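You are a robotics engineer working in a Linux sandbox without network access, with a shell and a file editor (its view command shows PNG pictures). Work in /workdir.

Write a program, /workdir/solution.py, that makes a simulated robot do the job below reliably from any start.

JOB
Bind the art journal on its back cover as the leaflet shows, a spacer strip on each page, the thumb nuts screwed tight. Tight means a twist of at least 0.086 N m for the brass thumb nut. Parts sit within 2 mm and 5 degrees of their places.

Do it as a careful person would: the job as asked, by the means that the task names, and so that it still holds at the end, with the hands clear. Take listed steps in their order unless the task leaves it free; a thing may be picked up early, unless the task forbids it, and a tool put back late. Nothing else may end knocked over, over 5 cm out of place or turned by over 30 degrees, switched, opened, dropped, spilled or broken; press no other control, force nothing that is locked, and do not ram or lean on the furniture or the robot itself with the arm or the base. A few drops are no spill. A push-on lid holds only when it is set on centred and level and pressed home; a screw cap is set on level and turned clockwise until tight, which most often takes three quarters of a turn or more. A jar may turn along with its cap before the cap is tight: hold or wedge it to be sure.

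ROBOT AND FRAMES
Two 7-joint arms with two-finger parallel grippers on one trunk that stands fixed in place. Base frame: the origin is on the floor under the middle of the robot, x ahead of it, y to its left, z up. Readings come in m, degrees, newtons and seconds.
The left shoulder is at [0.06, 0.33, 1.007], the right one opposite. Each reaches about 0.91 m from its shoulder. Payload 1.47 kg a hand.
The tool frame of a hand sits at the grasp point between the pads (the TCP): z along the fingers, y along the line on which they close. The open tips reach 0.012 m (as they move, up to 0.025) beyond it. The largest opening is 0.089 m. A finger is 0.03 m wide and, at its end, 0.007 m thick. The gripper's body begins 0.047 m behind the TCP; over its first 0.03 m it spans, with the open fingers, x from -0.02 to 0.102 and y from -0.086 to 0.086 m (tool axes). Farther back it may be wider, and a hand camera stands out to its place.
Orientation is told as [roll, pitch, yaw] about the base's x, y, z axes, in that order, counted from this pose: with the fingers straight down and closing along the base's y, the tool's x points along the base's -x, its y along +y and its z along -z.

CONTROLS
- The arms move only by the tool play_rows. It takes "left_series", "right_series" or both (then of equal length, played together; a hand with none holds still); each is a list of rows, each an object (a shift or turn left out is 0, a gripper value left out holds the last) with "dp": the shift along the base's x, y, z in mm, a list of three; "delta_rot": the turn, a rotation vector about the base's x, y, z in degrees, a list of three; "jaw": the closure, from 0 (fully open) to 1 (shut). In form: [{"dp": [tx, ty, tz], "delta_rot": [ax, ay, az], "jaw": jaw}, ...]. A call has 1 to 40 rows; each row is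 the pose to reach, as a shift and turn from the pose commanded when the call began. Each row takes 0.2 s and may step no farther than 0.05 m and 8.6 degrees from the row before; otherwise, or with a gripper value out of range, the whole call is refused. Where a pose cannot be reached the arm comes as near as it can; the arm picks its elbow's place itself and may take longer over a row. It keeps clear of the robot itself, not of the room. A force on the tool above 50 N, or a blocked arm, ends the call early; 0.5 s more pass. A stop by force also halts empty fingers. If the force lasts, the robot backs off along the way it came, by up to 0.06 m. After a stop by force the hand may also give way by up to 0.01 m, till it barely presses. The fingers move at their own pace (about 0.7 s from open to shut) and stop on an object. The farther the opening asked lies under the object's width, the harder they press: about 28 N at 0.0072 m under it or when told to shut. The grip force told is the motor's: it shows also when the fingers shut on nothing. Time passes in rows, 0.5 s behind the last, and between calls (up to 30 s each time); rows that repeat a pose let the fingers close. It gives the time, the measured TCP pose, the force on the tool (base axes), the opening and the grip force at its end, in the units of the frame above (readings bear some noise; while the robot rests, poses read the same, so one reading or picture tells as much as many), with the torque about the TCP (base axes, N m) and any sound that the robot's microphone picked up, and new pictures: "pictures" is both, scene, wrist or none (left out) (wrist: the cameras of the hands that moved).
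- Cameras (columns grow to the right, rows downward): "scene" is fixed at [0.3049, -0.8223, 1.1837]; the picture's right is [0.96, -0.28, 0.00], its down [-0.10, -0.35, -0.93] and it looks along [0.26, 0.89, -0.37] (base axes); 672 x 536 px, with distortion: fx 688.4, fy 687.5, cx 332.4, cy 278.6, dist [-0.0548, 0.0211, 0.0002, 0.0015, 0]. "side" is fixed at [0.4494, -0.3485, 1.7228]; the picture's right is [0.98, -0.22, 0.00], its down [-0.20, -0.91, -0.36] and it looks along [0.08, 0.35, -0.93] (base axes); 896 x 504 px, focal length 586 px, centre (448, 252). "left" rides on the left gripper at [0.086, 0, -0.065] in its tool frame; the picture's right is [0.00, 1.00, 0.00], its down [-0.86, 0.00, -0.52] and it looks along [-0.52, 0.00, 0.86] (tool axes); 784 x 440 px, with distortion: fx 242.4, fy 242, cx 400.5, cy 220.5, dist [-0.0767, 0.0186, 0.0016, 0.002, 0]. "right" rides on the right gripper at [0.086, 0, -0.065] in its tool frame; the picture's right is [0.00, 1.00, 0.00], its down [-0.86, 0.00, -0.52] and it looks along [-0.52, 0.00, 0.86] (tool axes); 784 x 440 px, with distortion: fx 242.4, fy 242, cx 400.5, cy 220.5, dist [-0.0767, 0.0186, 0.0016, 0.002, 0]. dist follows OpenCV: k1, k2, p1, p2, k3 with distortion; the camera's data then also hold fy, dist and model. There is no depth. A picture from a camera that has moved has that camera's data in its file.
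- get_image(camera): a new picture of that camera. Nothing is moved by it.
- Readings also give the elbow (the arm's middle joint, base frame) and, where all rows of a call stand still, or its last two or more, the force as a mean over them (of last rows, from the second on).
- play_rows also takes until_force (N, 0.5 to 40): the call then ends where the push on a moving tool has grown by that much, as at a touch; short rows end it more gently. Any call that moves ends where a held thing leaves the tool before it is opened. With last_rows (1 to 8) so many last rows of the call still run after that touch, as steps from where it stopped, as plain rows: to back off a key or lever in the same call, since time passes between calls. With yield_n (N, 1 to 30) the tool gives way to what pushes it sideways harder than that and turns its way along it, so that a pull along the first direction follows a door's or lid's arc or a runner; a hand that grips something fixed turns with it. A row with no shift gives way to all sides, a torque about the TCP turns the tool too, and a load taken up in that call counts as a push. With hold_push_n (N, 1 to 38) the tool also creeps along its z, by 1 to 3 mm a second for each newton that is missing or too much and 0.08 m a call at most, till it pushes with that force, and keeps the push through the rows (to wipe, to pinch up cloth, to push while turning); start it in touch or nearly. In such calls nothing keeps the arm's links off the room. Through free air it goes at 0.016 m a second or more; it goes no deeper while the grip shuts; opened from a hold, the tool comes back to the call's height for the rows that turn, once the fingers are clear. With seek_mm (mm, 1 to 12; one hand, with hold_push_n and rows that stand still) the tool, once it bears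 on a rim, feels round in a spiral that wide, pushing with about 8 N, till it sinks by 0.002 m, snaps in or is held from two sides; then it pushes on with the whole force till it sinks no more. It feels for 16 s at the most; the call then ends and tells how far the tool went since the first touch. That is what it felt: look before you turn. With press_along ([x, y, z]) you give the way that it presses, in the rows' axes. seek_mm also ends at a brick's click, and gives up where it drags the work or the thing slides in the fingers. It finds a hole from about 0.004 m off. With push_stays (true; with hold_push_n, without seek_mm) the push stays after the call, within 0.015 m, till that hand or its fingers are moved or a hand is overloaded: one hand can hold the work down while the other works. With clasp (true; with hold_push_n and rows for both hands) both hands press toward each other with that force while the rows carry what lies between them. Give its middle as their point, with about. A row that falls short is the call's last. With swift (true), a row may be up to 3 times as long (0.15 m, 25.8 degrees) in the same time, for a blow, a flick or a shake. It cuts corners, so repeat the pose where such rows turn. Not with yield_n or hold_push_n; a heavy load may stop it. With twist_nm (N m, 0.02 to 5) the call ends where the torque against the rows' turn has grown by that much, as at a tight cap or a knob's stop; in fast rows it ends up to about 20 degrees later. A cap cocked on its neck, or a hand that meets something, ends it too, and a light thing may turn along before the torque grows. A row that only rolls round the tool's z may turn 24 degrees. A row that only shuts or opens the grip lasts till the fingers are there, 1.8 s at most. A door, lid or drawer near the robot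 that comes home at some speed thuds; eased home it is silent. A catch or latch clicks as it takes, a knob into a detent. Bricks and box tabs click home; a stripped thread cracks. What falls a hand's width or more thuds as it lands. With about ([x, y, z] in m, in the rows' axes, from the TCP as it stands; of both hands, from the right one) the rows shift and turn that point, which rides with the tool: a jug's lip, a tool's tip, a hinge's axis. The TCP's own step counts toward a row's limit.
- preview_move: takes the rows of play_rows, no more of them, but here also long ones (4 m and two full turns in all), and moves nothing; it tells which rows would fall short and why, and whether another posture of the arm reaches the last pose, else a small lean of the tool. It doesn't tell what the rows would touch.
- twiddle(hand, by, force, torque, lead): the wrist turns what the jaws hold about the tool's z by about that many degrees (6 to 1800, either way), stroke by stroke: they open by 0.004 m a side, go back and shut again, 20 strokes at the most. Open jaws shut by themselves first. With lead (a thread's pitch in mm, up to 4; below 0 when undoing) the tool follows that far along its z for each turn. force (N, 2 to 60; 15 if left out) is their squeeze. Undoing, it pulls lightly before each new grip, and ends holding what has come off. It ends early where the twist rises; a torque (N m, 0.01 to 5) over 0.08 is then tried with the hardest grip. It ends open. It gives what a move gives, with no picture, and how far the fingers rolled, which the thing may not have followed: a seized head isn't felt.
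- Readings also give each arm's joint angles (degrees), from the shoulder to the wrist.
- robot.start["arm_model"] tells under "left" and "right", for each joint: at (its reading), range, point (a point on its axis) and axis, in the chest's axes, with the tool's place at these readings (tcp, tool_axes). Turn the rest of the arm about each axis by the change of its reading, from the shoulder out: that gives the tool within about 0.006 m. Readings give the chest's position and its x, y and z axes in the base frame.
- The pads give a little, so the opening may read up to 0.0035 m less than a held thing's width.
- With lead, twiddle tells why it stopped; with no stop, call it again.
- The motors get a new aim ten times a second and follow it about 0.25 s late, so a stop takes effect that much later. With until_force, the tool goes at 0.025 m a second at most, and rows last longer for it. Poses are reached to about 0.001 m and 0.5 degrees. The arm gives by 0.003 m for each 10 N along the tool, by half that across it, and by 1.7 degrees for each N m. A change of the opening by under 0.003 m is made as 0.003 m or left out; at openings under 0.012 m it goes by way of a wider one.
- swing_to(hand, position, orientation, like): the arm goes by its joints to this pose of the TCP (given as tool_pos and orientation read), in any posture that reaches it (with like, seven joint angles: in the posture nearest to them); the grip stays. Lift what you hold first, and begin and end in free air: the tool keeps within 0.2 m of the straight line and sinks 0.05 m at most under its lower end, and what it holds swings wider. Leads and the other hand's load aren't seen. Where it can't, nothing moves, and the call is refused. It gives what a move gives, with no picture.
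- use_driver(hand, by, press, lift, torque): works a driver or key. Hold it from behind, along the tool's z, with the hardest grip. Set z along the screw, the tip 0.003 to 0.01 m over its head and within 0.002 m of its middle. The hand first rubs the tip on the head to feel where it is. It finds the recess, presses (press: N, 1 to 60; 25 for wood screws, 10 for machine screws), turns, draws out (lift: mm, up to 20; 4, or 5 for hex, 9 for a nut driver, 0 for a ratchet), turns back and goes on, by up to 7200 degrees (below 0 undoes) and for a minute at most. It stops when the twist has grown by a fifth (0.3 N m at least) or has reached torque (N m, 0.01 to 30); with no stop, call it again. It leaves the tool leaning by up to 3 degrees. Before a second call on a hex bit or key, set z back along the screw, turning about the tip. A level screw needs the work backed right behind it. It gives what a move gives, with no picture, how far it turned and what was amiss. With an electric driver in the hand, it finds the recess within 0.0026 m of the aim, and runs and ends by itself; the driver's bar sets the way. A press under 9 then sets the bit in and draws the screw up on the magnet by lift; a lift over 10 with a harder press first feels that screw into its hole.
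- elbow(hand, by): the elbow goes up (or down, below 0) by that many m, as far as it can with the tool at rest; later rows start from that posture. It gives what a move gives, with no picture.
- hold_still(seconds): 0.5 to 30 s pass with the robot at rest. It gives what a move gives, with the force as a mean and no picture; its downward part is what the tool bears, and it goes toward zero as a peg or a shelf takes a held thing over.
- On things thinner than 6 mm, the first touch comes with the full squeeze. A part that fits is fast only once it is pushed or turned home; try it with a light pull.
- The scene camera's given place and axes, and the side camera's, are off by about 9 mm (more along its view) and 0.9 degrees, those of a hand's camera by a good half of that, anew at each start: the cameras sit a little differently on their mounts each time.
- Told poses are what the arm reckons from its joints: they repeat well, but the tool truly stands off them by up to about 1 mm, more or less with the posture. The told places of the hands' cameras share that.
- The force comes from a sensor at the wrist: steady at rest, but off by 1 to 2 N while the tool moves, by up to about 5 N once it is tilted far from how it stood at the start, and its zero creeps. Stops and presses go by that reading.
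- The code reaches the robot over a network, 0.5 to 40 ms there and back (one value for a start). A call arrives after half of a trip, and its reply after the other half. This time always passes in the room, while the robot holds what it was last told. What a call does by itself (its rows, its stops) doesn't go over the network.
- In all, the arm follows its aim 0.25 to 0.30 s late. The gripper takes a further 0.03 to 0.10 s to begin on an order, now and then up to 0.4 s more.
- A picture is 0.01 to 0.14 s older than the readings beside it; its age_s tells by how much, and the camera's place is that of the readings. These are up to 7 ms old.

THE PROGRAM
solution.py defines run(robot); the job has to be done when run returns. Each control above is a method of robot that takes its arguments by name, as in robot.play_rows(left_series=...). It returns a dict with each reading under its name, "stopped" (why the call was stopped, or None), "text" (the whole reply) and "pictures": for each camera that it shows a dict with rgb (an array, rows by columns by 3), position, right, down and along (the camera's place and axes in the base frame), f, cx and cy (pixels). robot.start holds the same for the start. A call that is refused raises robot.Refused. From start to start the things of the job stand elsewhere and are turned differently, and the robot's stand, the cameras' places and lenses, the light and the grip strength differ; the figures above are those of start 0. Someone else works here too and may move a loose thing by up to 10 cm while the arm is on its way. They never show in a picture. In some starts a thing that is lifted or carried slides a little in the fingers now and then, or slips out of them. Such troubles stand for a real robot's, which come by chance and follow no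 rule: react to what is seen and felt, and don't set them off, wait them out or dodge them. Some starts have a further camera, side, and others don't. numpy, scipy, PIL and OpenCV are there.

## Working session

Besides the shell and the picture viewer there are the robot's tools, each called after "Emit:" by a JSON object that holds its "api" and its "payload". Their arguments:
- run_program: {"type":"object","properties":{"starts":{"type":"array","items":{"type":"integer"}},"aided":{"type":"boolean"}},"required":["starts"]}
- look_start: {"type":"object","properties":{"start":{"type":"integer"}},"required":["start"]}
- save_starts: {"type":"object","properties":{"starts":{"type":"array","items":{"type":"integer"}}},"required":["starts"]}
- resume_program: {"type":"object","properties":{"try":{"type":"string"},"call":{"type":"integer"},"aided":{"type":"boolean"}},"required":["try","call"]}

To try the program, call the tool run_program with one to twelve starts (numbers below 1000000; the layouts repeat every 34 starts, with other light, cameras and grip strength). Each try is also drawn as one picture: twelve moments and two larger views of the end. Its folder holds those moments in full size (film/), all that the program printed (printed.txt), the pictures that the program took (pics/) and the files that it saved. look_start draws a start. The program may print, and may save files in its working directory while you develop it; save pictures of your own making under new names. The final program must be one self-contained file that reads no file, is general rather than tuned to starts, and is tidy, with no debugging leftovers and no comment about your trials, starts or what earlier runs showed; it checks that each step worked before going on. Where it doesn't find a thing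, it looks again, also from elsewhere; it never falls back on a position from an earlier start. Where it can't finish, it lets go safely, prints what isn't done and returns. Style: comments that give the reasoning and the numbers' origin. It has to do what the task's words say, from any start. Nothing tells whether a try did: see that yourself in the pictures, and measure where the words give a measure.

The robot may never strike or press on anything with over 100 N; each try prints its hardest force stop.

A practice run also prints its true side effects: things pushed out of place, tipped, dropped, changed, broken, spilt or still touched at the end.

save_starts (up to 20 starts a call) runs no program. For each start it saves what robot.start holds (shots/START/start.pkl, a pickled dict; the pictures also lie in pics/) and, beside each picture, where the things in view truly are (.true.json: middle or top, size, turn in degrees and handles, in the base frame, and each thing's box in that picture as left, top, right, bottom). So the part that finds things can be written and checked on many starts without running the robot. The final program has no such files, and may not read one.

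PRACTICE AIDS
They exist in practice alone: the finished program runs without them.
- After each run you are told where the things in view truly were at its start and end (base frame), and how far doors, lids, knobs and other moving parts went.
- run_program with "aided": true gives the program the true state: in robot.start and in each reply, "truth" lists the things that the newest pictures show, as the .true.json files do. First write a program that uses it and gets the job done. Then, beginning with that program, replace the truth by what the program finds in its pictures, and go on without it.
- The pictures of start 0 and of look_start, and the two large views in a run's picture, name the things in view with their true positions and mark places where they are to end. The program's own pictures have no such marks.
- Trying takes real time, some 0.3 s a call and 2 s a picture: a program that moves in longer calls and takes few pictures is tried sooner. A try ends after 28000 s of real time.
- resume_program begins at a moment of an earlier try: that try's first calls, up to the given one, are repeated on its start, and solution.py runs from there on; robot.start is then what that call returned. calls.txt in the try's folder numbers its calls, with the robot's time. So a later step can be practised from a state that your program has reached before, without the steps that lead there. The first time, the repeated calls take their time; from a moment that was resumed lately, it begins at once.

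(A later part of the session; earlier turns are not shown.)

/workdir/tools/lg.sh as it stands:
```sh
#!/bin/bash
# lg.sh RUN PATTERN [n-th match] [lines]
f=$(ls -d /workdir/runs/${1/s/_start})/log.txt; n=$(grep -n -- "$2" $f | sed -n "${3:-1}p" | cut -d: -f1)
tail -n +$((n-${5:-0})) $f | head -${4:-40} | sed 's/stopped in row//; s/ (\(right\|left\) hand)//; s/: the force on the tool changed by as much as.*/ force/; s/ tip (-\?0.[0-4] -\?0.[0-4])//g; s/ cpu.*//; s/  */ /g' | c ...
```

View /workdir/view/m.png

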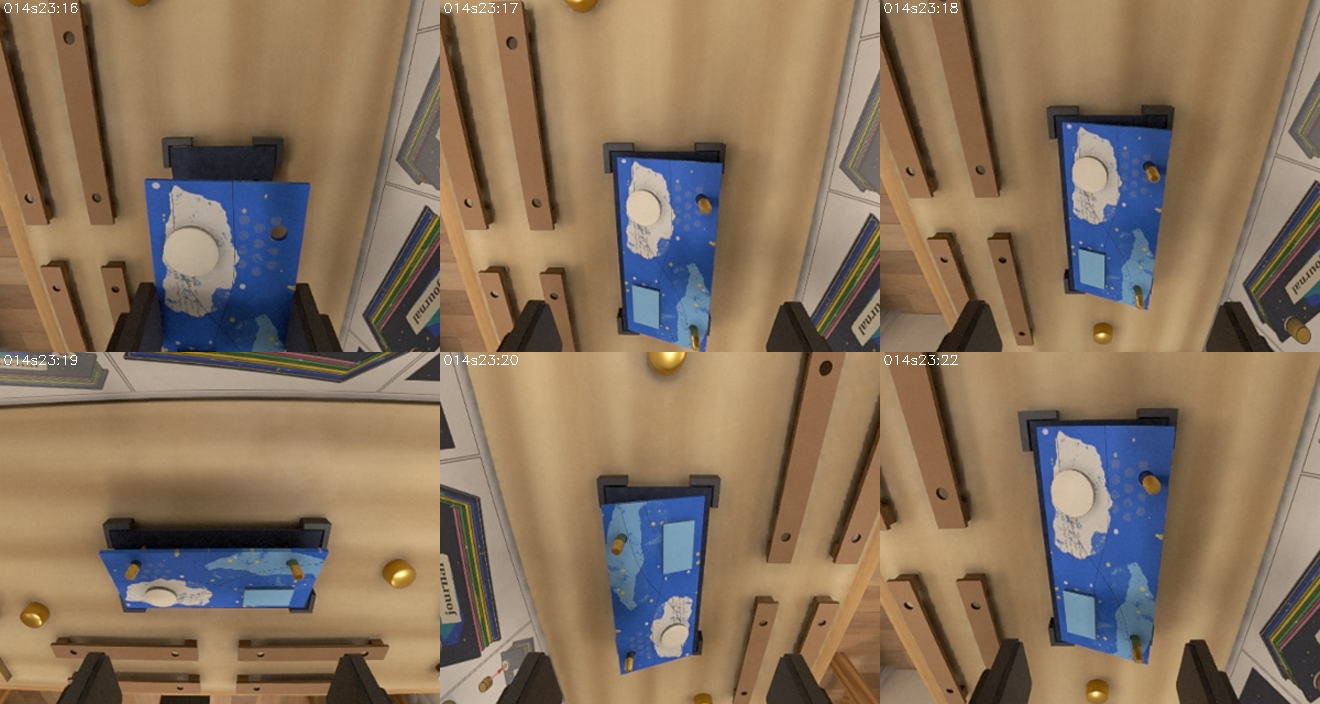

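```bash
cd /workdir && F='s/ TRUE.*z / T/; s/F([^)]*) Tz[^ ]* //'; W=200 tools/lg.sh 014s17 "DONE yellow" 1 82 | grep -v "^ *lean\| pic " | sed "$F" | cut -c1-150 | tail -62; echo ....; W=200 tools/lg.sh 014s17 "DONE pink" 1 185 | grep -v "^ *lean\| pic \|RUB\|n40" | sed "$F" | cut -c1-150 | grep -v "^ #" | tr '\n' '|' | cut -c1-3500
```

```text
 fit yellow page 1 (698.4 -73.7 766.3) yaw -90.1 sup (0.86 1.00 0.98 1.00) b0.00 T(765 771) yaw -90.0 tilt 0
 book True (697.9 -73.7 758.0) yaw -90.1 T(757 795) yaw -90.0 tilt 0
 #132 t281 r n1 (716.2 -74.0 837.8) w88.8 
 #133 t283 r n4 (620.5 -150.3 838.3) w28.4 
 fit spacer strip 1 (621.4 -150.8 757.0) yaw -89.8 sup (1.00 0.91 0.89 0.94) b-0.01 T(757 760) yaw -90.0 tilt 0
 #136 t286 r n3 (621.7 -151.3 794.8) w28.4 
 fit spacer strip 2 (621.5 -150.7 757.3) yaw -89.8 sup (1.00 0.91 0.94 0.93) b-0.00 T(757 760) yaw -90.0 tilt 0
 #139 t290 r n6 until=5 (622.1 -150.5 777.7) w28.4 
 #140 t291 r n2 (622.0 -150.2 777.6) w15.3 
 #141 t293 r n5 (621.3 -150.6 837.9) w15.3 
 #142 t295 r n4 (716.8 -73.1 838.7) w15.3 
 fit spacer strip 1 (716.6 -74.7 814.9) yaw 89.9 tip (-3.2 -0.2) sup (0.66 0.98 1.00 0.00) b-0.01 T(818 822) yaw -91.0 tilt 4
 held vs grip (-1.6 -0.3 -2.8) yaw 0.2 tip (-3.1 -0.2) seat (716.9 -73.7 768.6) yaw -90.1
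 #145 t299 r n2 (716.8 -73.5 823.0) w15.3 
 #146 t301 r n21 until=3 (716.9 -73.4 817.1) w15.3 STOP 7 force
 left 25.1
 #147 t310 r n40 until=9 (716.1 -72.8 817.0) w15.3 
 RUB 2.4
 #148 t312 r n17 until=3 (716.5 -72.8 817.1) w15.3 STOP 4 force
 left 25.1
 #149 t320 r n40 until=9 (715.7 -74.0 816.0) w14.8 
 RUB 2.4
 #150 t322 r n17 until=3 (716.4 -74.5 808.8) w14.8 STOP 7 force
 left 16.8
 #151 t324 r n2 (716.4 -74.5 808.8) w26.7 
 #152 t325 r n3 (716.6 -74.0 839.7) w26.7 
 #153 t326 r n1 (716.6 -73.9 839.6) w88.3 
 fit yellow page 1 (697.7 -73.3 766.2) yaw -90.0 sup (0.70 0.21 0.83 1.00) b-0.02 T(765 771) yaw -90.0 tilt 0
 fit spacer strip 1 (716.9 -72.4 768.5) yaw -89.6 sup (0.27 0.85 0.58 0.00) b-0.01 T(762 765) yaw -90.0 tilt 0
 book False (697.9 -73.7 758.0) yaw -90.1 T(757 795) yaw -90.0 tilt 0
!! SETBACK the spacer strip does not show flat on the book
 #156 t330 r n1 (717.4 -73.5 848.3) w88.3 
 #159 t335 r n12 (716.7 -73.7 848.6) w88.3 
 #162 t339 r n12 (716.5 -73.8 848.7) w88.3 
 fit spacer strip 3 (716.6 -73.2 787.5) yaw -90.1 tip (-0.0 1.2) sup (0.67 0.82 0.89 0.97) b-0.01 T(787 790) yaw -90.0 tilt 0
 ASTRAY spacer strip (716.6 -73.2 787.5) yaw -90.1 tip (-0.0 1.2) T(787 790) yaw -90.0 tilt 0
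== spacer strip (716.6 -73.2 787.5) yaw -90.1 tip (-0.0 1.2) right roll 0 pitch 0 off 0 h0 facing -180
 #165 t351 r n23 (716.7 -72.4 839.1) w29.3 
 fit spacer strip 1 (716.8 -73.2 787.7) yaw -90.2 tip (-0.5 1.2) sup (1.00 0.97 0.95 1.00) b0.06 T(787 790) yaw -90.0 tilt 0
 #168 t354 r n1 (717.0 -73.2 826.8) w29.3 
 fit spacer strip 2 (716.8 -72.8 788.7) yaw -90.2 tip (-1.0 1.1) sup (1.00 0.98 0.98 1.00) b0.04 T(787 790) yaw -90.0 tilt 0
 #171 t358 r n6 until=5 (716.5 -72.5 809.0) w29.3 
 #172 t359 r n2 (716.5 -72.6 809.2) w15.3 
 #173 t360 r n2 (716.4 -72.7 837.3) w14.8 
 #174 t361 r n1 (716.3 -73.2 838.2) w14.8 
 fit spacer strip 1 (717.0 -74.2 815.1) yaw 90.1 tip (-1.0 -0.0) sup (0.73 0.99 1.00 0.92) b0.06 T(816 819) yaw -90.0 tilt 1
 held vs grip (-1.0 -0.5 -2.6) yaw 0.1 tip (-1.1 0.1) seat (716.9 -73.7 768.6) yaw -90.1
 #177 t365 r n2 (716.3 -73.4 822.1) w14.8 
 #178 t368 r n21 until=3 (716.2 -73.2 810.0) w14.8 STOP 12 force
 left 18.3
 #179 t377 r n40 until=9 (716.3 -73.4 808.4) w14.8 
 RUB 1.4
 #180 t380 r n12 until=3 (716.8 -73.2 792.7) w14.8 
 left 1.0
 #181 t382 r n2 (716.9 -73.3 792.4) w26.7 
 #182 t383 r n4 (716.3 -73.3 839.0) w26.7 
 #183 t385 r n1 (716.3 -73.3 838.9) w88.8 
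 fit yellow page 1 (697.7 -72.9 766.8) yaw -90.2 sup (0.75 0.55 0.89 1.00) b-0.02 T(765 771) yaw -90.0 tilt 0
 fit spacer strip 1 (717.1 -72.0 769.7) yaw -90.1 sup (0.67 0.52 0.55 0.98) b0.06 T(768 771) yaw -90.0 tilt 0
 book True (697.6 -72.5 758.8) yaw -90.1 T(757 795) yaw -90.0 tilt 0
DONE spacer strip 4
== green page (760.6 161.3 757.9) yaw -90.1 left roll 16 pitch 0 off -10 h28 facing 0
....
DONE pink page 7|== spacer strip (621.9 1.3 757.5) yaw -90.1 right roll 0 pitch 0 off 0 h0 facing -180| fit pink page 1 (698.2 -73.3 777.2) yaw -90.5 sup (0.92 1.00 0.86 0.99) b-0.01 T(776 782) yaw -91.0 tilt 0| book True (697.7 -73.3 758.3) yaw -90.5 T(757 795) yaw -90.0 tilt 0| fit spacer strip 1 (621.7 2.8 758.4) yaw -89.8 sup (1.00 0.84 0.78 0.90) b-0.03 T(757 760) yaw -90.0 tilt 0| fit spacer strip 2 (621.4 1.0 756.9) yaw -89.8 sup (1.00 0.91 0.98 0.85) b0.01 T(757 760) yaw -90.0 tilt 0| fit spacer strip 1 (716.5 -74.5 816.3) yaw 89.4 tip (-0.8 0.2) sup (0.88 0.97 1.00 0.45) b0.07 T(817 821) yaw -91.0 tilt 0| held vs grip (-0.5 -0.5 -0.8) yaw -0.1 tip (-0.7 0.2) seat (716.7 -73.5 779.5) yaw -90.5| left 15.0| left 12.0| left 7.6| left 8.4| left 9.3| left 8.6| fit spacer strip 1 (716.7 -72.5 817.6) yaw 89.2 sup (0.94 0.98 1.00 0.94) b0.08 T(818 822) yaw -91.0 tilt 1| held vs grip (-0.2 -0.5 -0.3) yaw -0.1 tip (-0.6 0.2) seat (716.7 -73.5 779.5) yaw -90.5| left 15.5| left 7.3| left 7.2| left 7.2| left 6.8| left 7.1| fit spacer strip 1 (717.1 -72.8 816.7) yaw 89.4 tip (-0.7 0.2) sup (0.88 0.97 1.00 0.77) b0.08 T(818 821) yaw -91.0 tilt 1| held vs grip (-0.9 -0.4 -0.9) yaw -0.1 tip (-1.3 0.3) seat (716.7 -73.5 779.5) yaw -90.5| left 15.5| left 13.2| left 13.2|!! SETBACK the spacer strip did not go over the posts| left 6.5| LAID (577.3 -150.6 758.2) yaw 90.2 False|== spacer strip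 (577.3 -150.6 758.2) yaw 90.2 right roll 0 pitch 0 off 0 h0 facing 0| fit pink page 1 (698.0 -72.4 777.0) yaw -90.5 sup (0.86 1.00 0.98 0.99) b-0.00 T(776 782) yaw -91.0 tilt 0| book True (697.5 -72.4 758.1) yaw -90.5 T(757 795) yaw -90.0 tilt 0| fit spacer strip 1 (577.8 -149.3 757.6) yaw 90.4 sup (0.95 1.00 1.00 0.91) b0.02 T(757 760) yaw -90.0 tilt 0| fit spacer strip 2 (577.7 -149.3 757.2) yaw 90.4 sup (0.94 0.99 1.00 0.93) b0.05 T(757 760) yaw -90.0 tilt 0| fit spacer strip 1 (717.1 -72.3 817.8) yaw 89.3 sup (0.97 0.99 1.00 0.90) b0.01 T(818 821) yaw -91.0 tilt 0| held vs grip (0.3 -0.5 0.2) yaw -0.2 seat (716.5 -72.6 779.3) yaw 89.5| left 16.2| left 10.2| left 7.8| left 7.9| left 8.1| left 7.8| fit spacer strip 1 (716.6 -70.9 818.5) yaw 89.3 sup (0.94 0.97 1.00 0.92) b0.02 T(818 822) yaw -91.0 tilt 1| held vs grip (0.4 -0.8 0.1) yaw -0.1 seat (716.5 -72.6 779.3) yaw 89.5| left 7.9| left 7.8| left 7.8| left 7.8| left 7.8| fit spacer strip 1 (716.2 -72.9 817.4) yaw 89.4 sup (0.93 0.99 1.00 0.96) b0.04 T(817 820) yaw -91.0 tilt 0| held vs grip (0.5 -0.6 0.3) yaw -0.1 seat (716.5 -72.6 779.3) yaw 89.5| left 7.4| left 3.8| fit pink page 1 (698.6 -71.5 777.8) yaw -90.8 sup (0.56 0.61 0.79 0.98) b0.07 T(776 782) yaw -91.0 tilt 0| fit spacer strip 1 (716.9 -71.9 779.8) yaw 89.6 sup (0.98 0.97 0.82 0.47) b-0.12 T(778 781) yaw -90.0 tilt 0| book True (698.0 -71.6 758.7) yaw -90.6 T(757 795) yaw -90.0 tilt 0|DONE spacer strip 8|== front cover (759.0 -309.0 757.5) yaw -89.6 right roll 0 pitch 0 off -20 h10 facing -180|
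```

```bash
cd /workdir && F='s/ TRUE / T/'; W=200 tools/lg.sh 014s8 "DONE spacer strip 4" 1 600 | grep -v "^ *lean\| pic \|RUB" | sed "$F" | cut -c1-150 | awk '/^ #/{ if ($0 ~ /STOP/ && $0 !~ /force$/ && $0 !~ /force /) print; next} /^ left/{printf "%s", $0; next} {print}' | cut -c1-330
```

```text
DONE spacer strip 4
== green page (760.1 260.2 756.9) yaw -90.2 left roll 0 pitch 0 off -10 h5 facing 0
 fit yellow page 1 (697.5 23.7 765.3) yaw -90.2 sup (1.00 0.67 0.72 1.00) b0.01 T(698 24) z (765 771) yaw -90.0 tilt 0
 fit spacer strip 1 (715.5 23.2 768.2) yaw -90.4 sup (0.58 0.53 0.69 0.91) b-0.02 T(716 25) z (768 771) yaw -90.0 tilt 0
 book True (696.8 23.5 757.3) yaw -90.3 T(698 25) z (757 795) yaw -90.0 tilt 0
 fit green page 1 (759.3 260.9 756.4) yaw -90.2 sup (0.90 0.96 1.00 1.00) b0.01 T(760 261) z (757 762) yaw -90.0 tilt 0
 fit green page 2 (759.4 260.6 756.6) yaw -90.3 sup (0.83 0.96 1.00 0.99) b-0.01 T(760 261) z (757 762) yaw -90.0 tilt 0
 #161 t337 l n7 (717.1 106.9 836.6) F(0.1 -0.4 0.5) Tz-0.03 w0.0 STOP 5: the held thing left the tool; the commanded p 
!! SETBACK the left arm was stopped: 5: the held thing left the tool; the commanded pose is now the measured one
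 fit green page 3 (734.8 166.0 748.5) yaw -90.2 sup (1.00 0.96 0.99 0.97) b0.12 T(735 166) z (749 754) yaw -90.0 tilt 0
 ASTRAY green page (734.8 166.0 748.5) yaw -90.2 T(735 166) z (749 754) yaw -90.0 tilt 0
== green page (734.8 166.0 748.5) yaw -90.2 left roll 0 pitch 0 off 0 h0 facing 0
 fit yellow page 1 (697.5 23.9 765.3) yaw -90.1 sup (0.95 0.66 0.75 1.00) b0.02 T(698 24) z (765 771) yaw -90.0 tilt 0
 fit spacer strip 1 (715.6 23.3 768.2) yaw -90.3 sup (0.60 0.49 0.66 0.92) b-0.01 T(716 25) z (768 771) yaw -90.0 tilt 0
 book True (696.8 23.7 757.3) yaw -90.2 T(698 25) z (757 795) yaw -90.0 tilt 0
 fit green page 1 (734.3 165.7 748.6) yaw -90.2 sup (0.99 0.94 1.00 0.99) b0.01 T(735 166) z (749 754) yaw -90.0 tilt 0
 fit green page 2 (734.3 165.7 748.8) yaw -90.2 sup (0.99 0.95 1.00 0.99) b-0.02 T(735 166) z (749 754) yaw -90.0 tilt 0
 left 1.7 fit green page 1 (696.8 24.0 814.3) yaw -90.5 sup (1.00 0.98 1.00 0.98) b-0.00 T(697 25) z (814 820) yaw -90.0 tilt 0
 held vs grip (0.5 -0.4 -5.5) yaw -0.2 seat (697.3 23.7 770.9) yaw -90.2
 left -0.1 fit green page 1 (697.6 23.3 770.9) yaw -90.0 sup (0.17 0.96 0.93 1.00) b-0.06 T(698 25) z (771 776) yaw -90.0 tilt 0
 book True (697.1 23.3 757.3) yaw -90.0 T(698 25) z (757 795) yaw -90.0 tilt 0
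DONE green page 5
== spacer strip (621.2 100.8 755.6) yaw -90.2 left roll 4 pitch 0 off 0 h6 facing 0
 fit green page 1 (697.5 22.7 771.5) yaw -90.0 sup (0.49 0.95 0.83 0.96) b-0.08 T(698 25) z (771 776) yaw -90.0 tilt 0
 book True (697.0 22.7 757.9) yaw -90.0 T(698 25) z (757 795) yaw -90.0 tilt 0
 fit spacer strip 1 (621.4 100.6 756.7) yaw -90.3 sup (1.00 0.96 1.00 0.86) b0.03 T(622 101) z (757 760) yaw -90.0 tilt 0
 fit spacer strip 2 (621.4 100.6 756.1) yaw -90.3 sup (0.90 0.89 1.00 0.93) b0.05 T(622 101) z (757 760) yaw -90.0 tilt 0
 fit spacer strip 1 (715.4 24.2 817.0) yaw -90.3 tip (0.7 0.1) sup (0.92 0.95 0.84 0.91) b0.02 T(716 24) z (817 821) yaw -90.0 tilt 0
 held vs grip (-0.6 -0.3 0.4) yaw -0.3 tip (0.7 0.0) seat (716.0 22.7 773.8) yaw -90.0
 left 21.0 left 16.8 left 14.2 left 12.6 left 12.9 left 13.2 fit spacer strip 1 (715.8 22.5 816.5) yaw -90.1 sup (0.93 0.91 0.88 0.99) b0.04 T(717 22) z (818 821) yaw -90.0 tilt 0
 held vs grip (-0.9 -0.7 0.2) yaw -0.2 seat (716.0 22.7 773.8) yaw -90.0
 left 20.7 left 18.8 left 20.9 fit spacer strip 1 (716.0 23.0 816.7) yaw -89.9 tip (0.5 -0.1) sup (0.93 0.90 0.81 0.99) b0.03 T(717 22) z (817 821) yaw -90.0 tilt 0
 held vs grip (-1.2 -0.6 0.4) yaw -0.3 tip (0.5 -0.1) seat (716.0 22.7 773.8) yaw -90.0
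 left 20.9 left 20.2 left 16.8 left 12.6 left 14.1 left 12.4 left 13.7!! SETBACK the spacer strip did not go over the posts
 left 6.9 LAID (576.6 -50.6 757.4) yaw -89.5 False
== spacer strip (576.6 -50.6 757.4) yaw -89.5 left roll 4 pitch 0 off 0 h6 facing 0
 fit green page 1 (697.9 20.8 771.1) yaw -90.0 sup (0.88 0.95 0.92 0.90) b-0.08 T(698 22) z (771 776) yaw -90.0 tilt 0
 book True (697.4 20.8 757.5) yaw -90.0 T(698 23) z (757 795) yaw -90.0 tilt 0
 fit spacer strip 1 (577.3 -53.4 757.2) yaw -89.5 sup (0.85 0.87 0.89 0.89) b-0.04 T(578 -52) z (757 760) yaw -89.0 tilt 0
 fit spacer strip 2 (577.2 -53.4 756.7) yaw -89.5 sup (0.66 0.79 0.87 0.94) b-0.02 T(578 -52) z (757 760) yaw -89.0 tilt 0
 fit spacer strip 1 (715.7 22.5 816.2) yaw -90.4 sup (0.97 0.94 0.75 0.90) b0.04 T(716 22) z (817 821) yaw -90.0 tilt 0
 held vs grip (-1.6 -0.4 -0.5) yaw -0.2 seat (716.4 20.8 773.4) yaw -90.0
 left 21.0 left 17.6 left 13.4 left 15.8 left 14.4 left 13.4 fit spacer strip 1 (715.9 19.8 816.8) yaw -90.3 sup (0.98 0.96 0.70 0.90) b0.02 T(716 19) z (817 820) yaw -90.0 tilt 0
 held vs grip (-1.1 -0.3 -0.2) yaw -0.3 tip (0.6 -0.0) seat (716.4 20.8 773.4) yaw -90.0
 left 21.1 left 12.9 left 8.4 fit green page 1 (697.5 19.8 770.9) yaw -89.9 sup (0.62 0.37 0.73 0.95) b-0.06 T(698 21) z (771 776) yaw -90.0 tilt 0
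 fit spacer strip 1 (716.7 18.9 774.3) yaw -90.0 sup (0.56 0.89 0.62 0.94) b0.05 T(717 21) z (773 776) yaw -90.0 tilt 0
 book True (697.4 19.4 757.9) yaw -90.0 T(698 22) z (757 795) yaw -90.0 tilt 0
DONE spacer strip 6
== pink page (675.9 260.6 757.3) yaw -90.2 left roll 0 pitch 0 off 0 h0 facing 0
 fit green page 1 (697.6 19.2 771.0) yaw -89.9 sup (0.74 0.56 0.76 1.00) b-0.06 T(698 21) z (771 776) yaw -90.0 tilt 0
 fit spacer strip 1 (716.5 18.3 774.0) yaw -89.8 sup (0.54 0.87 0.59 0.93) b-0.02 T(717 21) z (773 776) yaw -90.0 tilt 0
 book True (697.3 18.7 757.7) yaw -89.8 T(698 22) z (757 795) yaw -90.0 tilt 0
 fit pink page 1 (676.0 258.5 756.8) yaw -90.4 sup (1.00 1.00 0.99 1.00) b0.01 T(676 258) z (757 762) yaw -90.0 tilt 0
 fit pink page 2 (675.9 258.6 756.8) yaw -90.3 sup (1.00 1.00 0.98 1.00) b0.04 T(676 258) z (757 762) yaw -90.0 tilt 0
 fit pink page 1 (698.2 18.8 819.5) yaw -89.7 tip (-0.6 -1.0) sup (0.85 0.99 0.98 0.48) b0.03 T(699 19) z (820 826) yaw -90.0 tilt 1
 held vs grip (-0.3 -0.3 -0.7) yaw 0.1 tip (-0.5 -1.0) seat (697.8 18.7 776.6) yaw -89.8
 left 18.1 left 18.5 left 18.2 fit pink page 1 (697.8 18.9 820.6) yaw -90.2 sup (0.83 0.99 0.95 0.99) b-0.02 T(698 19) z (820 827) yaw -90.0 tilt 0
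 held vs grip (0.0 -0.3 0.2) yaw -0.1 tip (-0.2 -1.2) seat (697.8 18.7 776.6) yaw -89.8
 left 18.9 left 18.8 left 16.2 fit pink page 1 (697.6 18.0 819.7) yaw -90.1 sup (0.68 1.00 0.95 0.98) b-0.01 T(698 18) z (820 825) yaw -90.0 tilt 0
 held vs grip (0.1 -0.7 0.1) yaw -0.1 tip (-0.2 -1.2) seat (697.8 18.7 776.6) yaw -89.8
 left 18.7 left 17.4 left 14.7 left 10.3 left 11.0 left 10.3 left 10.8!! SETBACK the pink page did not go over the posts
 left 8.2 LAID (591.9 260.9 757.0) yaw -90.3 False
== pink page (591.9 260.9 757.0) yaw -90.3 left roll 0 pitch 0 off 0 h0 facing 0
 fit green page 1 (698.2 17.9 771.0) yaw -90.3 sup (0.75 0.55 0.65 0.99) b-0.05 T(699 20) z (771 776) yaw -90.0 tilt 0
 fit spacer strip 1 (717.2 16.6 773.9) yaw -90.1 sup (0.49 0.84 0.38 0.90) b-0.02 T(718 20) z (773 776) yaw -90.0 tilt 0
 book True (698.0 17.3 757.7) yaw -90.2 T(699 20) z (757 795) yaw -90.0 tilt 0
 fit pink page 1 (592.8 260.6 756.8) yaw -90.5 sup (0.98 1.00 1.00 1.00) b0.03 T(593 261) z (757 762) yaw -90.0 tilt 0
 fit pink page 2 (592.9 260.7 757.0) yaw -90.5 sup (0.78 0.99 0.98 1.00) b0.01 T(593 261) z (757 762) yaw -90.0 tilt 0
 fit pink page 1 (698.0 17.5 819.4) yaw -90.4 tip (-0.7 -0.6) sup (0.85 1.00 0.98 0.48) b0.04 T(698 18) z (820 826) yaw -90.0 tilt 1
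 held vs grip (0.0 -0.4 -0.3) yaw -0.0 tip (-0.8 -0.9) seat (698.5 17.3 776.6) yaw -90.2
 left 18.5 left 18.7 left 18.5 fit pink page 1 (698.9 17.3 820.7) yaw -90.4 tip (0.8 -0.1) sup (0.88 0.99 0.87 0.99) b0.01 T(699 18) z (820 827) yaw -90.0 tilt 1
 held vs grip (0.6 -0.4 0.1) yaw -0.3 tip (-0.3 -1.1) seat (698.5 17.3 776.6) yaw -90.2
 left 18.5 left 13.9 left 10.2 left 11.8 left 11.5 left 11.7 fit pink page 1 (697.6 17.3 820.4) yaw -90.6 sup (0.80 0.99 0.98 0.99) b-0.01 T(698 18) z (820 826) yaw -90.0 tilt 0
 held vs grip (0.1 -0.3 0.2) yaw -0.3 tip (-0.5 -1.0) seat (698.5 17.3 776.6) yaw -90.2
 left 18.7 left 14.1 left 12.5 left 10.7 left 11.5 left 10.8!! SETBACK the pink page did not go over the posts
 #412 t1034 l n7 (591.8 260.8 837.2) F(0.6 -0.1 -0.1) Tz-0.04 w23.1 STOP 7: the held thing left the tool; the commanded p 
!! SETBACK the left arm was stopped: 7: the held thing left the tool; the commanded pose is now the measured one
 fit pink page 3 (605.1 259.7 757.1) yaw -89.6 tip (0.0 0.8) sup (0.87 0.99 0.95 1.00) b-0.12 T(606 260) z (757 762) yaw -89.0 tilt 0
 ASTRAY pink page (605.1 259.7 757.1) yaw -89.6 tip (0.0 0.8) T(606 260) z (757 762) yaw -89.0 tilt 0
== pink page (605.1 259.7 757.1) yaw -89.6 tip (0.0 0.8) left roll 0 pitch 0 off 0 h0 facing 0
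 fit green page 1 (698.3 17.3 770.7) yaw -90.0 sup (0.55 0.59 0.80 1.00) b-0.06 T(699 18) z (771 776) yaw -90.0 tilt 0
 fit spacer strip 1 (717.3 15.8 773.7) yaw -89.8 sup (0.53 0.90 0.57 0.87) b-0.02 T(718 18) z (773 776) yaw -90.0 tilt 0
 book True (698.0 16.5 757.5) yaw -89.9 T(699 19) z (757 795) yaw -90.0 tilt 0
 fit pink page 1 (604.9 260.2 756.9) yaw -89.6 tip (0.3 0.6) sup (1.00 1.00 0.97 1.00) b0.03 T(606 260) z (757 762) yaw -89.0 tilt 0
 fit pink page 2 (604.8 260.2 757.0) yaw -89.6 sup (1.00 1.00 0.98 1.00) b0.03 T(606 260) z (757 762) yaw -89.0 tilt 0
 fit pink page 1 (698.4 17.0 819.3) yaw -89.7 tip (-0.9 -0.6) sup (0.78 1.00 0.95 0.47) b0.04 T(699 17) z (820 826) yaw -90.0 tilt 0
 held vs grip (-0.2 -0.4 -1.2) yaw 0.2 tip (-0.9 -0.8) seat (698.5 16.5 776.4) yaw -89.9
 left 17.9 left 18.5 left 18.0 fit pink page 1 (698.7 16.3 820.0) yaw -90.2 tip (0.9 -0.0) sup (0.83 0.99 0.98 0.97) b0.00 T(699 16) z (820 827) yaw -90.0 tilt 1
 held vs grip (-0.4 -0.2 -0.2) yaw -0.3 tip (0.0 -0.7) seat (698.5 16.5 776.4) yaw -89.9
 left 18.8 left 15.5 left 16.6 fit pink page 1 (697.6 16.2 820.6) yaw -89.9 sup (0.83 1.00 0.98 0.98) b0.01 T(698 16) z (821 826) yaw -90.0 tilt 0
 held vs grip (-0.6 -0.8 -0.1) yaw -0.3 tip (0.0 -0.7) seat (698.5 16.5 776.4) yaw -89.9
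 left 18.8 left 18.6 left 16.9!! SETBACK the pink page did not go over the posts
 left 7.9 LAID (591.9 260.9 757.0) yaw -90.3 False
== pink page (591.9 260.9 757.0) yaw -90.3 left roll 0 pitch 0 off 0 h0 facing 0
 fit green page 1 (698.6 16.9 771.0) yaw -89.9 sup (0.65 0.55 0.75 1.00) b-0.04 T(699 18) z (771 776) yaw -90.0 tilt 0
 fit spacer strip 1 (717.5 15.4 774.0) yaw -89.8 sup (0.54 0.86 0.69 0.93) b0.02 T(718 18) z (773 776) yaw -90.0 tilt 0
 book True (698.3 16.1 757.7) yaw -89.8 T(699 19) z (757 795) yaw -90.0 tilt 0
 fit pink page 1 (592.1 259.9 756.7) yaw -90.5 sup (0.95 1.00 0.96 1.00) b0.03 T(593 260) z (757 762) yaw -90.0 tilt 0
 fit pink page 2 (592.1 259.8 756.7) yaw -90.5 sup (1.00 0.98 0.98 1.00) b0.04 T(593 260) z (757 762) yaw -90.0 tilt 0
 #483 t1190 l n7 (675.5 67.4 836.5) F(0.6 0.0 0.0) Tz-0.03 w0.0 STOP 6: the held thing left the tool; the commanded p 
!! SETBACK the left arm was stopped: 6: the held thing left the tool; the commanded pose is now the measured one
 fit pink page 3 (659.6 121.6 763.2) yaw 84.0 tip (0.1 -31.4) sup (0.96 0.87 0.81 0.95) b0.02 T(658 122) z (749 782) yaw -96.0 tilt 32
 ASTRAY pink page (659.6 121.6 763.2) yaw 84.0 tip (0.1 -31.4) T(658 122) z (749 782) yaw -96.0 tilt 32
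== pink page (659.6 121.6 763.2) yaw -96.0 tip (-0.1 31.4) left roll 0 pitch 0 off 0 h0 facing 0
 fit pink page 1 (659.3 122.0 762.7) yaw -96.0 tip (-0.2 31.3) sup (1.00 0.74 1.00 0.99) b0.01 T(658 122) z (749 782) yaw -96.0 tilt 32
 fit pink page 2 (659.1 122.0 762.6) yaw -96.0 tip (-0.2 31.3) sup (0.97 0.79 0.96 0.98) b0.01 T(658 122) z (749 782) yaw -96.0 tilt 32
 left 2.8!! SETBACK the pink page was not gripped
 fit pink page 3 (628.1 123.4 755.6) yaw 82.1 tip (4.2 -0.4) sup (0.93 1.00 0.93 0.99) b-0.10 T(629 123) z (748 763) yaw -98.0 tilt 176
 ASTRAY pink page (628.1 123.4 755.6) yaw 82.1 tip (4.2 -0.4) T(629 123) z (748 763) yaw -98.0 tilt 176
== pink page (628.1 123.4 755.6) yaw 82.1 tip (4.2 -0.4) left roll 4 pitch 0 off 0 h6 facing -180
 fit pink page 1 (628.1 123.2 755.2) yaw 82.1 tip (3.8 -0.2) sup (0.99 1.00 0.95 1.00) b0.03 T(629 123) z (748 763) yaw -98.0 tilt 176
 fit pink page 2 (628.1 123.3 755.4) yaw 82.2 tip (3.9 -0.0) sup (0.97 1.00 0.72 1.00) b0.02 T(629 123) z (748 763) yaw -98.0 tilt 176
 left 11.3 LAID (591.9 260.9 757.0) yaw -90.3 False
== pink page (591.9 260.9 757.0) yaw -90.3 left roll 0 pitch 0 off 0 h0 facing 0
 fit green page 1 (699.3 16.9 771.2) yaw -90.1 sup (0.63 0.56 0.74 1.00) b-0.04 T(700 18) z (771 776) yaw -90.0 tilt 0
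 fit spacer strip 1 (717.6 15.2 774.5) yaw -90.4 sup (0.54 0.42 0.57 0.85) b-0.05 T(718 18) z (773 776) yaw -90.0 tilt 0
 book True (698.7 16.1 758.1) yaw -90.2 T(699 19) z (757 795) yaw -90.0 tilt 0
 fit pink page 1 (592.0 261.2 758.6) yaw -90.1 tip (-0.5 0.0) sup (0.59 1.00 0.46 0.93) b-0.02 T(592 261) z (753 766) yaw -90.0 tilt 172
!! SETBACK the pink page lies otherwise than it did
!! SETBACK the pink page could not be put on
END
```

```bash
cd /workdir && W=150 tools/lg.sh 014s8 "pink page was not gripped" 1 14 12 | cut -c1-150; echo; W=150 tools/lg.sh 014s5 "not gripped" 1 14 12| cut -c1-150; echo; W=190 tools/lg.sh 014s11 "held thing left" 1 215 | grep -v "lean\| pic " | sed 's/ Tz[^ ]* / /; s/ TRUE / T/' | awk '/^ #/{ if ($0 ~ /STOP/ || $0 ~ / n2 / || $0 ~ /until/) print; next} {print}' | cut -c1-150 | head -75
```

```text
 #496 pic 83 left
 fit pink page 1 (659.3 122.0 762.7) yaw -96.0 tip (-0.2 31.3) sup (1.00 0.74 1.00 0.99) b0.01 TRUE (658 122) z (749 782) yaw -96.0 tilt 32
 #497 t1216 l n1 (658.6 122.3 822.0) F(0.6 0.3 0.2) Tz-0.03 w61.9 
 #499 pic 84 left
 fit pink page 2 (659.1 122.0 762.6) yaw -96.0 tip (-0.2 31.3) sup (0.97 0.79 0.96 0.98) b0.01 TRUE (658 122) z (749 782) yaw -96.0 tilt 32
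 #500 t1222 l n15 until=5 (659.3 122.9 778.3) F(0.6 -0.1 0.0) Tz-0.03 w61.9 
 #501 t1223 l n2 (658.6 121.8 778.6) F(0.5 0.4 0.1) Tz-0.03 w52.7 
 #502 t1226 l n7 until=3 (659.0 122.1 771.2) F(0.2 0.1 0.2) Tz-0.03 w52.7 STOP 7 force
 left 2.8
 #503 t1226 l n1 (658.3 122.8 772.0) F(0.6 0.1 -0.1) Tz-0.04 w52.7 
 #504 t1228 l n2 (659.4 122.6 773.3) F(1.3 0.5 0.8) Tz-0.02 w2.3 STOP 1: the force on the tool passed its limit at 50 ['stops so far: 1, the hardest a
 #505 t1229 l n2 (659.5 122.0 773.5) F(0.4 0.1 0.2) Tz-0.04 w61.9 ['stops so far: 1, the hardest at 50 N']
!! SETBACK the pink page was not gripped
 #506 t1231 l n4 (658.8 122.2 833.3) F(0.5 0.2 -0.5) Tz-0.04 w61.9 ['stops so far: 1, the hardest at 50 N']

 #68 pic 19 right
 fit blue page 1 (700.4 -129.6 780.8) yaw -89.8 tip (-0.5 45.7) sup (0.99 0.99 0.61 0.72) b-0.01 TRUE (698 -129) z (760 803) yaw -90.0 tilt 46
 #69 t116 r n1 (699.1 -129.6 845.6) F(0.0 0.2 -0.2) Tz0.00 w53.9 
 #71 pic 20 right
 fit blue page 2 (700.2 -129.7 780.4) yaw -89.6 tip (-0.1 45.8) sup (0.99 0.83 0.88 0.67) b-0.00 TRUE (698 -129) z (760 803) yaw -90.0 tilt 46
 #72 t122 r n18 until=5 (699.8 -129.9 793.1) F(0.3 0.2 -0.1) Tz0.01 w53.9 
 #73 t124 r n2 (699.9 -129.8 793.4) F(0.1 0.1 -0.1) Tz0.00 w44.7 
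 #74 t126 r n8 until=3 (699.8 -130.2 783.6) F(0.3 0.0 0.4) Tz0.01 w44.7 STOP 8 force
 left 1.8
 #75 t127 r n1 (699.8 -129.9 784.5) F(0.3 0.1 -0.2) Tz0.00 w44.7 
 #76 t129 r n2 (699.9 -129.9 785.4) F(0.2 0.4 2.0) Tz-0.02 w2.3 
 #77 t131 r n2 (699.4 -129.4 784.2) F(0.1 0.3 -0.2) Tz0.00 w53.9 
!! SETBACK the blue page was not gripped
 #78 t132 r n4 (699.0 -129.7 835.5) F(0.2 0.1 -0.5) Tz-0.01 w53.9 

 #338 t594 r n8 (695.3 -73.0 841.3) F(1.0 1.4 -0.4) w0.0 STOP 4: the held thing left the tool; the commanded 
!! SETBACK the right arm was stopped: 4: the held thing left the tool; the commanded pose is now the measured one
 #339 t595 r n2 (695.4 -73.0 841.3) F(1.3 1.4 -0.7) w28.9 
 fit washer 3 (650.2 11.9 751.7) yaw 0.3 tip (5.0 -6.1) sup (0.72 0.69 0.82 0.90) b-0.12 T(650 12) z (749 752) yaw -145.0 tilt 180
 ASTRAY washer (650.2 11.9 751.7) yaw 0.3 tip (5.0 -6.1) T(650 12) z (749 752) yaw -145.0 tilt 180
== washer (650.2 11.9 751.7) yaw 0.3 tip (5.0 -6.1) left roll 20 pitch 0 off 0 h29 facing 0
 fit front cover 1 (746.7 27.0 780.5) yaw -89.6 sup (0.96 0.90 0.94 0.94) b0.02 T(748 26) z (781 784) yaw -90.0 tilt 0
 book True (746.7 27.0 756.3) yaw -89.6 T(748 25) z (757 795) yaw -90.0 tilt 0
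 fit washer 1 (650.3 13.1 751.1) yaw 0.3 tip (5.0 -6.1) sup (0.90 0.78 0.86 1.00) b-0.04 T(650 12) z (749 752) yaw -145.0 tilt 180
 fit washer 2 (650.1 13.1 750.1) yaw 0.3 tip (5.0 -6.1) sup (0.63 0.63 0.69 0.80) b-0.03 T(650 12) z (749 752) yaw -145.0 tilt 180
!! SETBACK the washer is not where it was
 fit washer 3 (649.7 13.3 749.1) yaw -0.0 tip (2.1 -0.4) sup (0.63 0.80 0.73 0.75) b0.02 T(650 12) z (749 752) yaw -145.0 tilt 180
 ASTRAY washer (649.7 13.3 749.1) yaw -0.0 tip (2.1 -0.4) T(650 12) z (749 752) yaw -145.0 tilt 180
== washer (649.7 13.3 749.1) yaw -0.0 tip (2.1 -0.4) left roll 20 pitch 0 off 0 h24 facing 15
 fit front cover 1 (746.8 27.4 780.6) yaw -89.6 sup (0.96 0.90 0.93 0.94) b0.01 T(748 26) z (781 784) yaw -90.0 tilt 0
 book True (746.8 27.4 756.4) yaw -89.6 T(748 25) z (757 795) yaw -90.0 tilt 0
 fit washer 1 (649.5 13.3 748.7) yaw -0.0 tip (2.1 -0.4) sup (0.69 0.61 0.80 0.92) b-0.02 T(650 12) z (749 752) yaw -145.0 tilt 180
 fit washer 2 (649.2 13.1 748.0) yaw -0.0 tip (2.1 -0.4) sup (0.57 0.63 0.70 0.73) b-0.03 T(650 12) z (749 752) yaw -145.0 tilt 180
!! SETBACK the washer is not where it was
 fit washer 3 (649.8 13.1 749.2) yaw 0.6 tip (13.8 -4.7) sup (0.76 0.65 0.56 0.73) b-0.00 T(650 12) z (749 752) yaw -145.0 tilt 180
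 ASTRAY washer (649.8 13.1 749.2) yaw 0.6 tip (13.8 -4.7) T(650 12) z (749 752) yaw -145.0 tilt 180
== washer (649.8 13.1 749.2) yaw 0.6 tip (13.8 -4.7) left roll 44 pitch 0 off 0 h64 facing -180
 fit washer 1 (650.0 13.0 748.8) yaw 0.6 tip (13.8 -4.7) sup (1.00 1.00 1.00 1.00) b-0.04 T(650 12) z (749 752) yaw -145.0 tilt 180
 #394 t696 l n2 (642.1 15.2 800.6) F(2.1 2.7 -0.7) w33.1 
 fit washer 2 (649.9 13.1 748.0) yaw 0.6 tip (13.7 -4.7) sup (0.89 1.00 0.89 1.00) b-0.04 T(650 12) z (749 752) yaw -145.0 tilt 180
 #397 t700 l n6 until=5 (642.2 15.8 783.7) F(2.1 2.8 -0.4) w33.1 
 #398 t702 l n2 (642.1 15.9 783.7) F(2.0 2.7 -0.4) w24.6 
 #399 t704 l n8 until=3 (641.7 15.7 776.8) F(2.2 2.7 0.1) w24.6 STOP 7 force
 left 4.4
 #401 t706 l n2 (641.4 15.8 777.8) F(0.9 2.8 1.8) w0.0 
 #402 t708 l n2 (641.8 15.2 777.1) F(2.1 2.9 -0.4) w32.8 
!! SETBACK the washer was not gripped
 fit washer 3 (526.4 107.9 771.7) yaw 1.9 tip (10.2 -19.1) sup (0.18 0.06 0.29 0.28) b-0.01 T(657 9) z (749 752) yaw -141.0 tilt 180
 fit washer 3 (563.7 -84.7 809.4) yaw -1.5 tip (5.1 27.1) sup (0.03 0.18 0.35 0.32) b-0.01 T(657 9) z (749 752) yaw -141.0 tilt 180
 fit washer 3 (524.4 119.9 725.3) yaw 1.2 tip (5.4 -23.7) sup (0.11 0.54 0.06 0.24) b0.01 T(657 9) z (749 752) yaw -141.0 tilt 180
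 fit washer 3 (537.2 117.8 742.1) yaw 2.3 tip (-12.0 21.2) sup (0.26 0.50 0.18 0.18) b-0.00 T(657 9) z (749 752) yaw -141.0 tilt 180
 fit washer 3 (551.5 111.2 754.3) yaw 2.3 tip (-12.5 20.2) sup (0.12 0.08 0.36 0.22) b0.00 T(657 9) z (749 752) yaw -141.0 tilt 180
 ASTRAY washer None
 fit washer 3 (656.6 10.5 749.0) yaw 0.1 tip (15.1 -0.6) sup (0.77 0.76 0.48 0.72) b-0.01 T(657 9) z (749 752) yaw -141.0 tilt 180
 ASTRAY washer (656.6 10.5 749.0) yaw 0.1 tip (15.1 -0.6) T(657 9) z (749 752) yaw -141.0 tilt 180
== washer (656.6 10.5 749.0) yaw 0.1 tip (15.1 -0.6) left roll 24 pitch 0 off 0 h35 facing -180
 fit washer 1 (656.8 10.7 749.0) yaw 0.1 tip (15.0 -0.7) sup (0.63 0.94 1.00 1.00) b-0.00 T(657 9) z (749 752) yaw -141.0 tilt 180
 #465 t818 l n2 (652.5 10.9 802.9) F(1.3 1.6 -0.2) w32.8 
 fit washer 2 (656.7 10.6 748.9) yaw 0.1 tip (15.0 -0.7) sup (0.51 0.67 0.61 0.76) b0.00 T(657 9) z (749 752) yaw -141.0 tilt 180
!! SETBACK the washer is not where it was
 fit washer 3 (656.9 10.7 749.3) yaw 0.1 tip (15.1 -0.1) sup (0.77 0.65 0.48 0.71) b0.01 T(657 9) z (749 752) yaw -141.0 tilt 180
 ASTRAY washer (656.9 10.7 749.3) yaw 0.1 tip (15.1 -0.1) T(657 9) z (749 752) yaw -141.0 tilt 180
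== washer (656.9 10.7 749.3) yaw 0.1 tip (15.1 -0.1) left roll 44 pitch 0 off 0 h64 facing -180
 fit washer 1 (657.0 10.9 748.8) yaw 0.1 tip (15.1 -0.1) sup (0.94 1.00 0.89 1.00) b-0.04 T(657 9) z (749 752) yaw -141.0 tilt 180
 #481 t847 l n2 (648.5 11.5 800.5) F(2.2 3.5 -0.2) w33.5 
 fit washer 2 (656.9 10.9 747.7) yaw 0.1 tip (15.1 -0.1) sup (0.89 1.00 0.78 1.00) b-0.05 T(657 9) z (749 752) yaw -141.0 tilt 180
 #484 t851 l n6 until=5 (648.7 10.8 784.5) F(2.2 3.3 -0.1) w33.5 
 #485 t852 l n2 (648.7 10.8 784.6) F(2.2 3.2 -0.2) w24.6 
 #486 t854 l n8 until=3 (648.4 10.7 776.9) F(2.4 3.3 0.3) w24.6 STOP 7 force
 left 4.8
 #488 t856 l n2 (648.4 10.6 777.0) F(2.1 3.2 0.3) w18.3 
 #492 t869 l n16 until=3 (641.6 269.9 777.8) F(0.7 -1.5 -0.4) w17.9 STOP 14 force
 left 6.6
 #493 t870 l n2 (641.6 269.8 777.8) F(0.4 -1.5 -0.8) w32.8 
 LAID (641.2 261.8 749.9) yaw -89.8 False
== washer (641.2 261.8 749.9) yaw -89.8 left roll 8 pitch 0 off 0 h12 facing 0
 fit front cover 1 (746.3 26.9 780.6) yaw -89.8 tip (-0.1 0.6) sup (0.86 0.76 0.94 0.99) b-0.06 T(748 25) z (781 784) yaw -90.0 tilt 0
 book True (746.3 26.9 756.4) yaw -89.8 T(748 25) z (757 795) yaw -90.0 tilt 0
 fit washer 1 (640.9 262.7 749.1) yaw -89.8 sup (0.39 0.95 1.00 0.95) b-0.04 T(642 261) z (749 752) yaw 128.0 tilt 180
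 fit washer 2 (641.0 263.0 748.2) yaw -89.8 sup (0.55 0.86 1.00 0.84) b-0.03 T(642 261) z (749 752) yaw 128.0 tilt 180
 #504 t888 l n5 until=5 (640.7 264.3 782.5) F(0.2 -0.5 -0.4) w32.4 
 #505 t889 l n2 (640.6 264.2 782.4) F(0.3 -0.5 -0.3) w23.8 
 #506 t891 l n8 until=3 (640.8 264.1 775.7) F(0.0 -0.5 0.1) w23.0 STOP 7 force
 left 5.1
 #508 t894 l n2 (641.0 264.0 777.0) F(-0.1 -0.5 2.3) w0.0 
 #509 t895 l n2 (641.1 263.6 775.9) F(0.2 -0.3 -0.4) w32.8 
!! SETBACK the washer was not gripped
!! SETBACK the washer could not be put on
END
```

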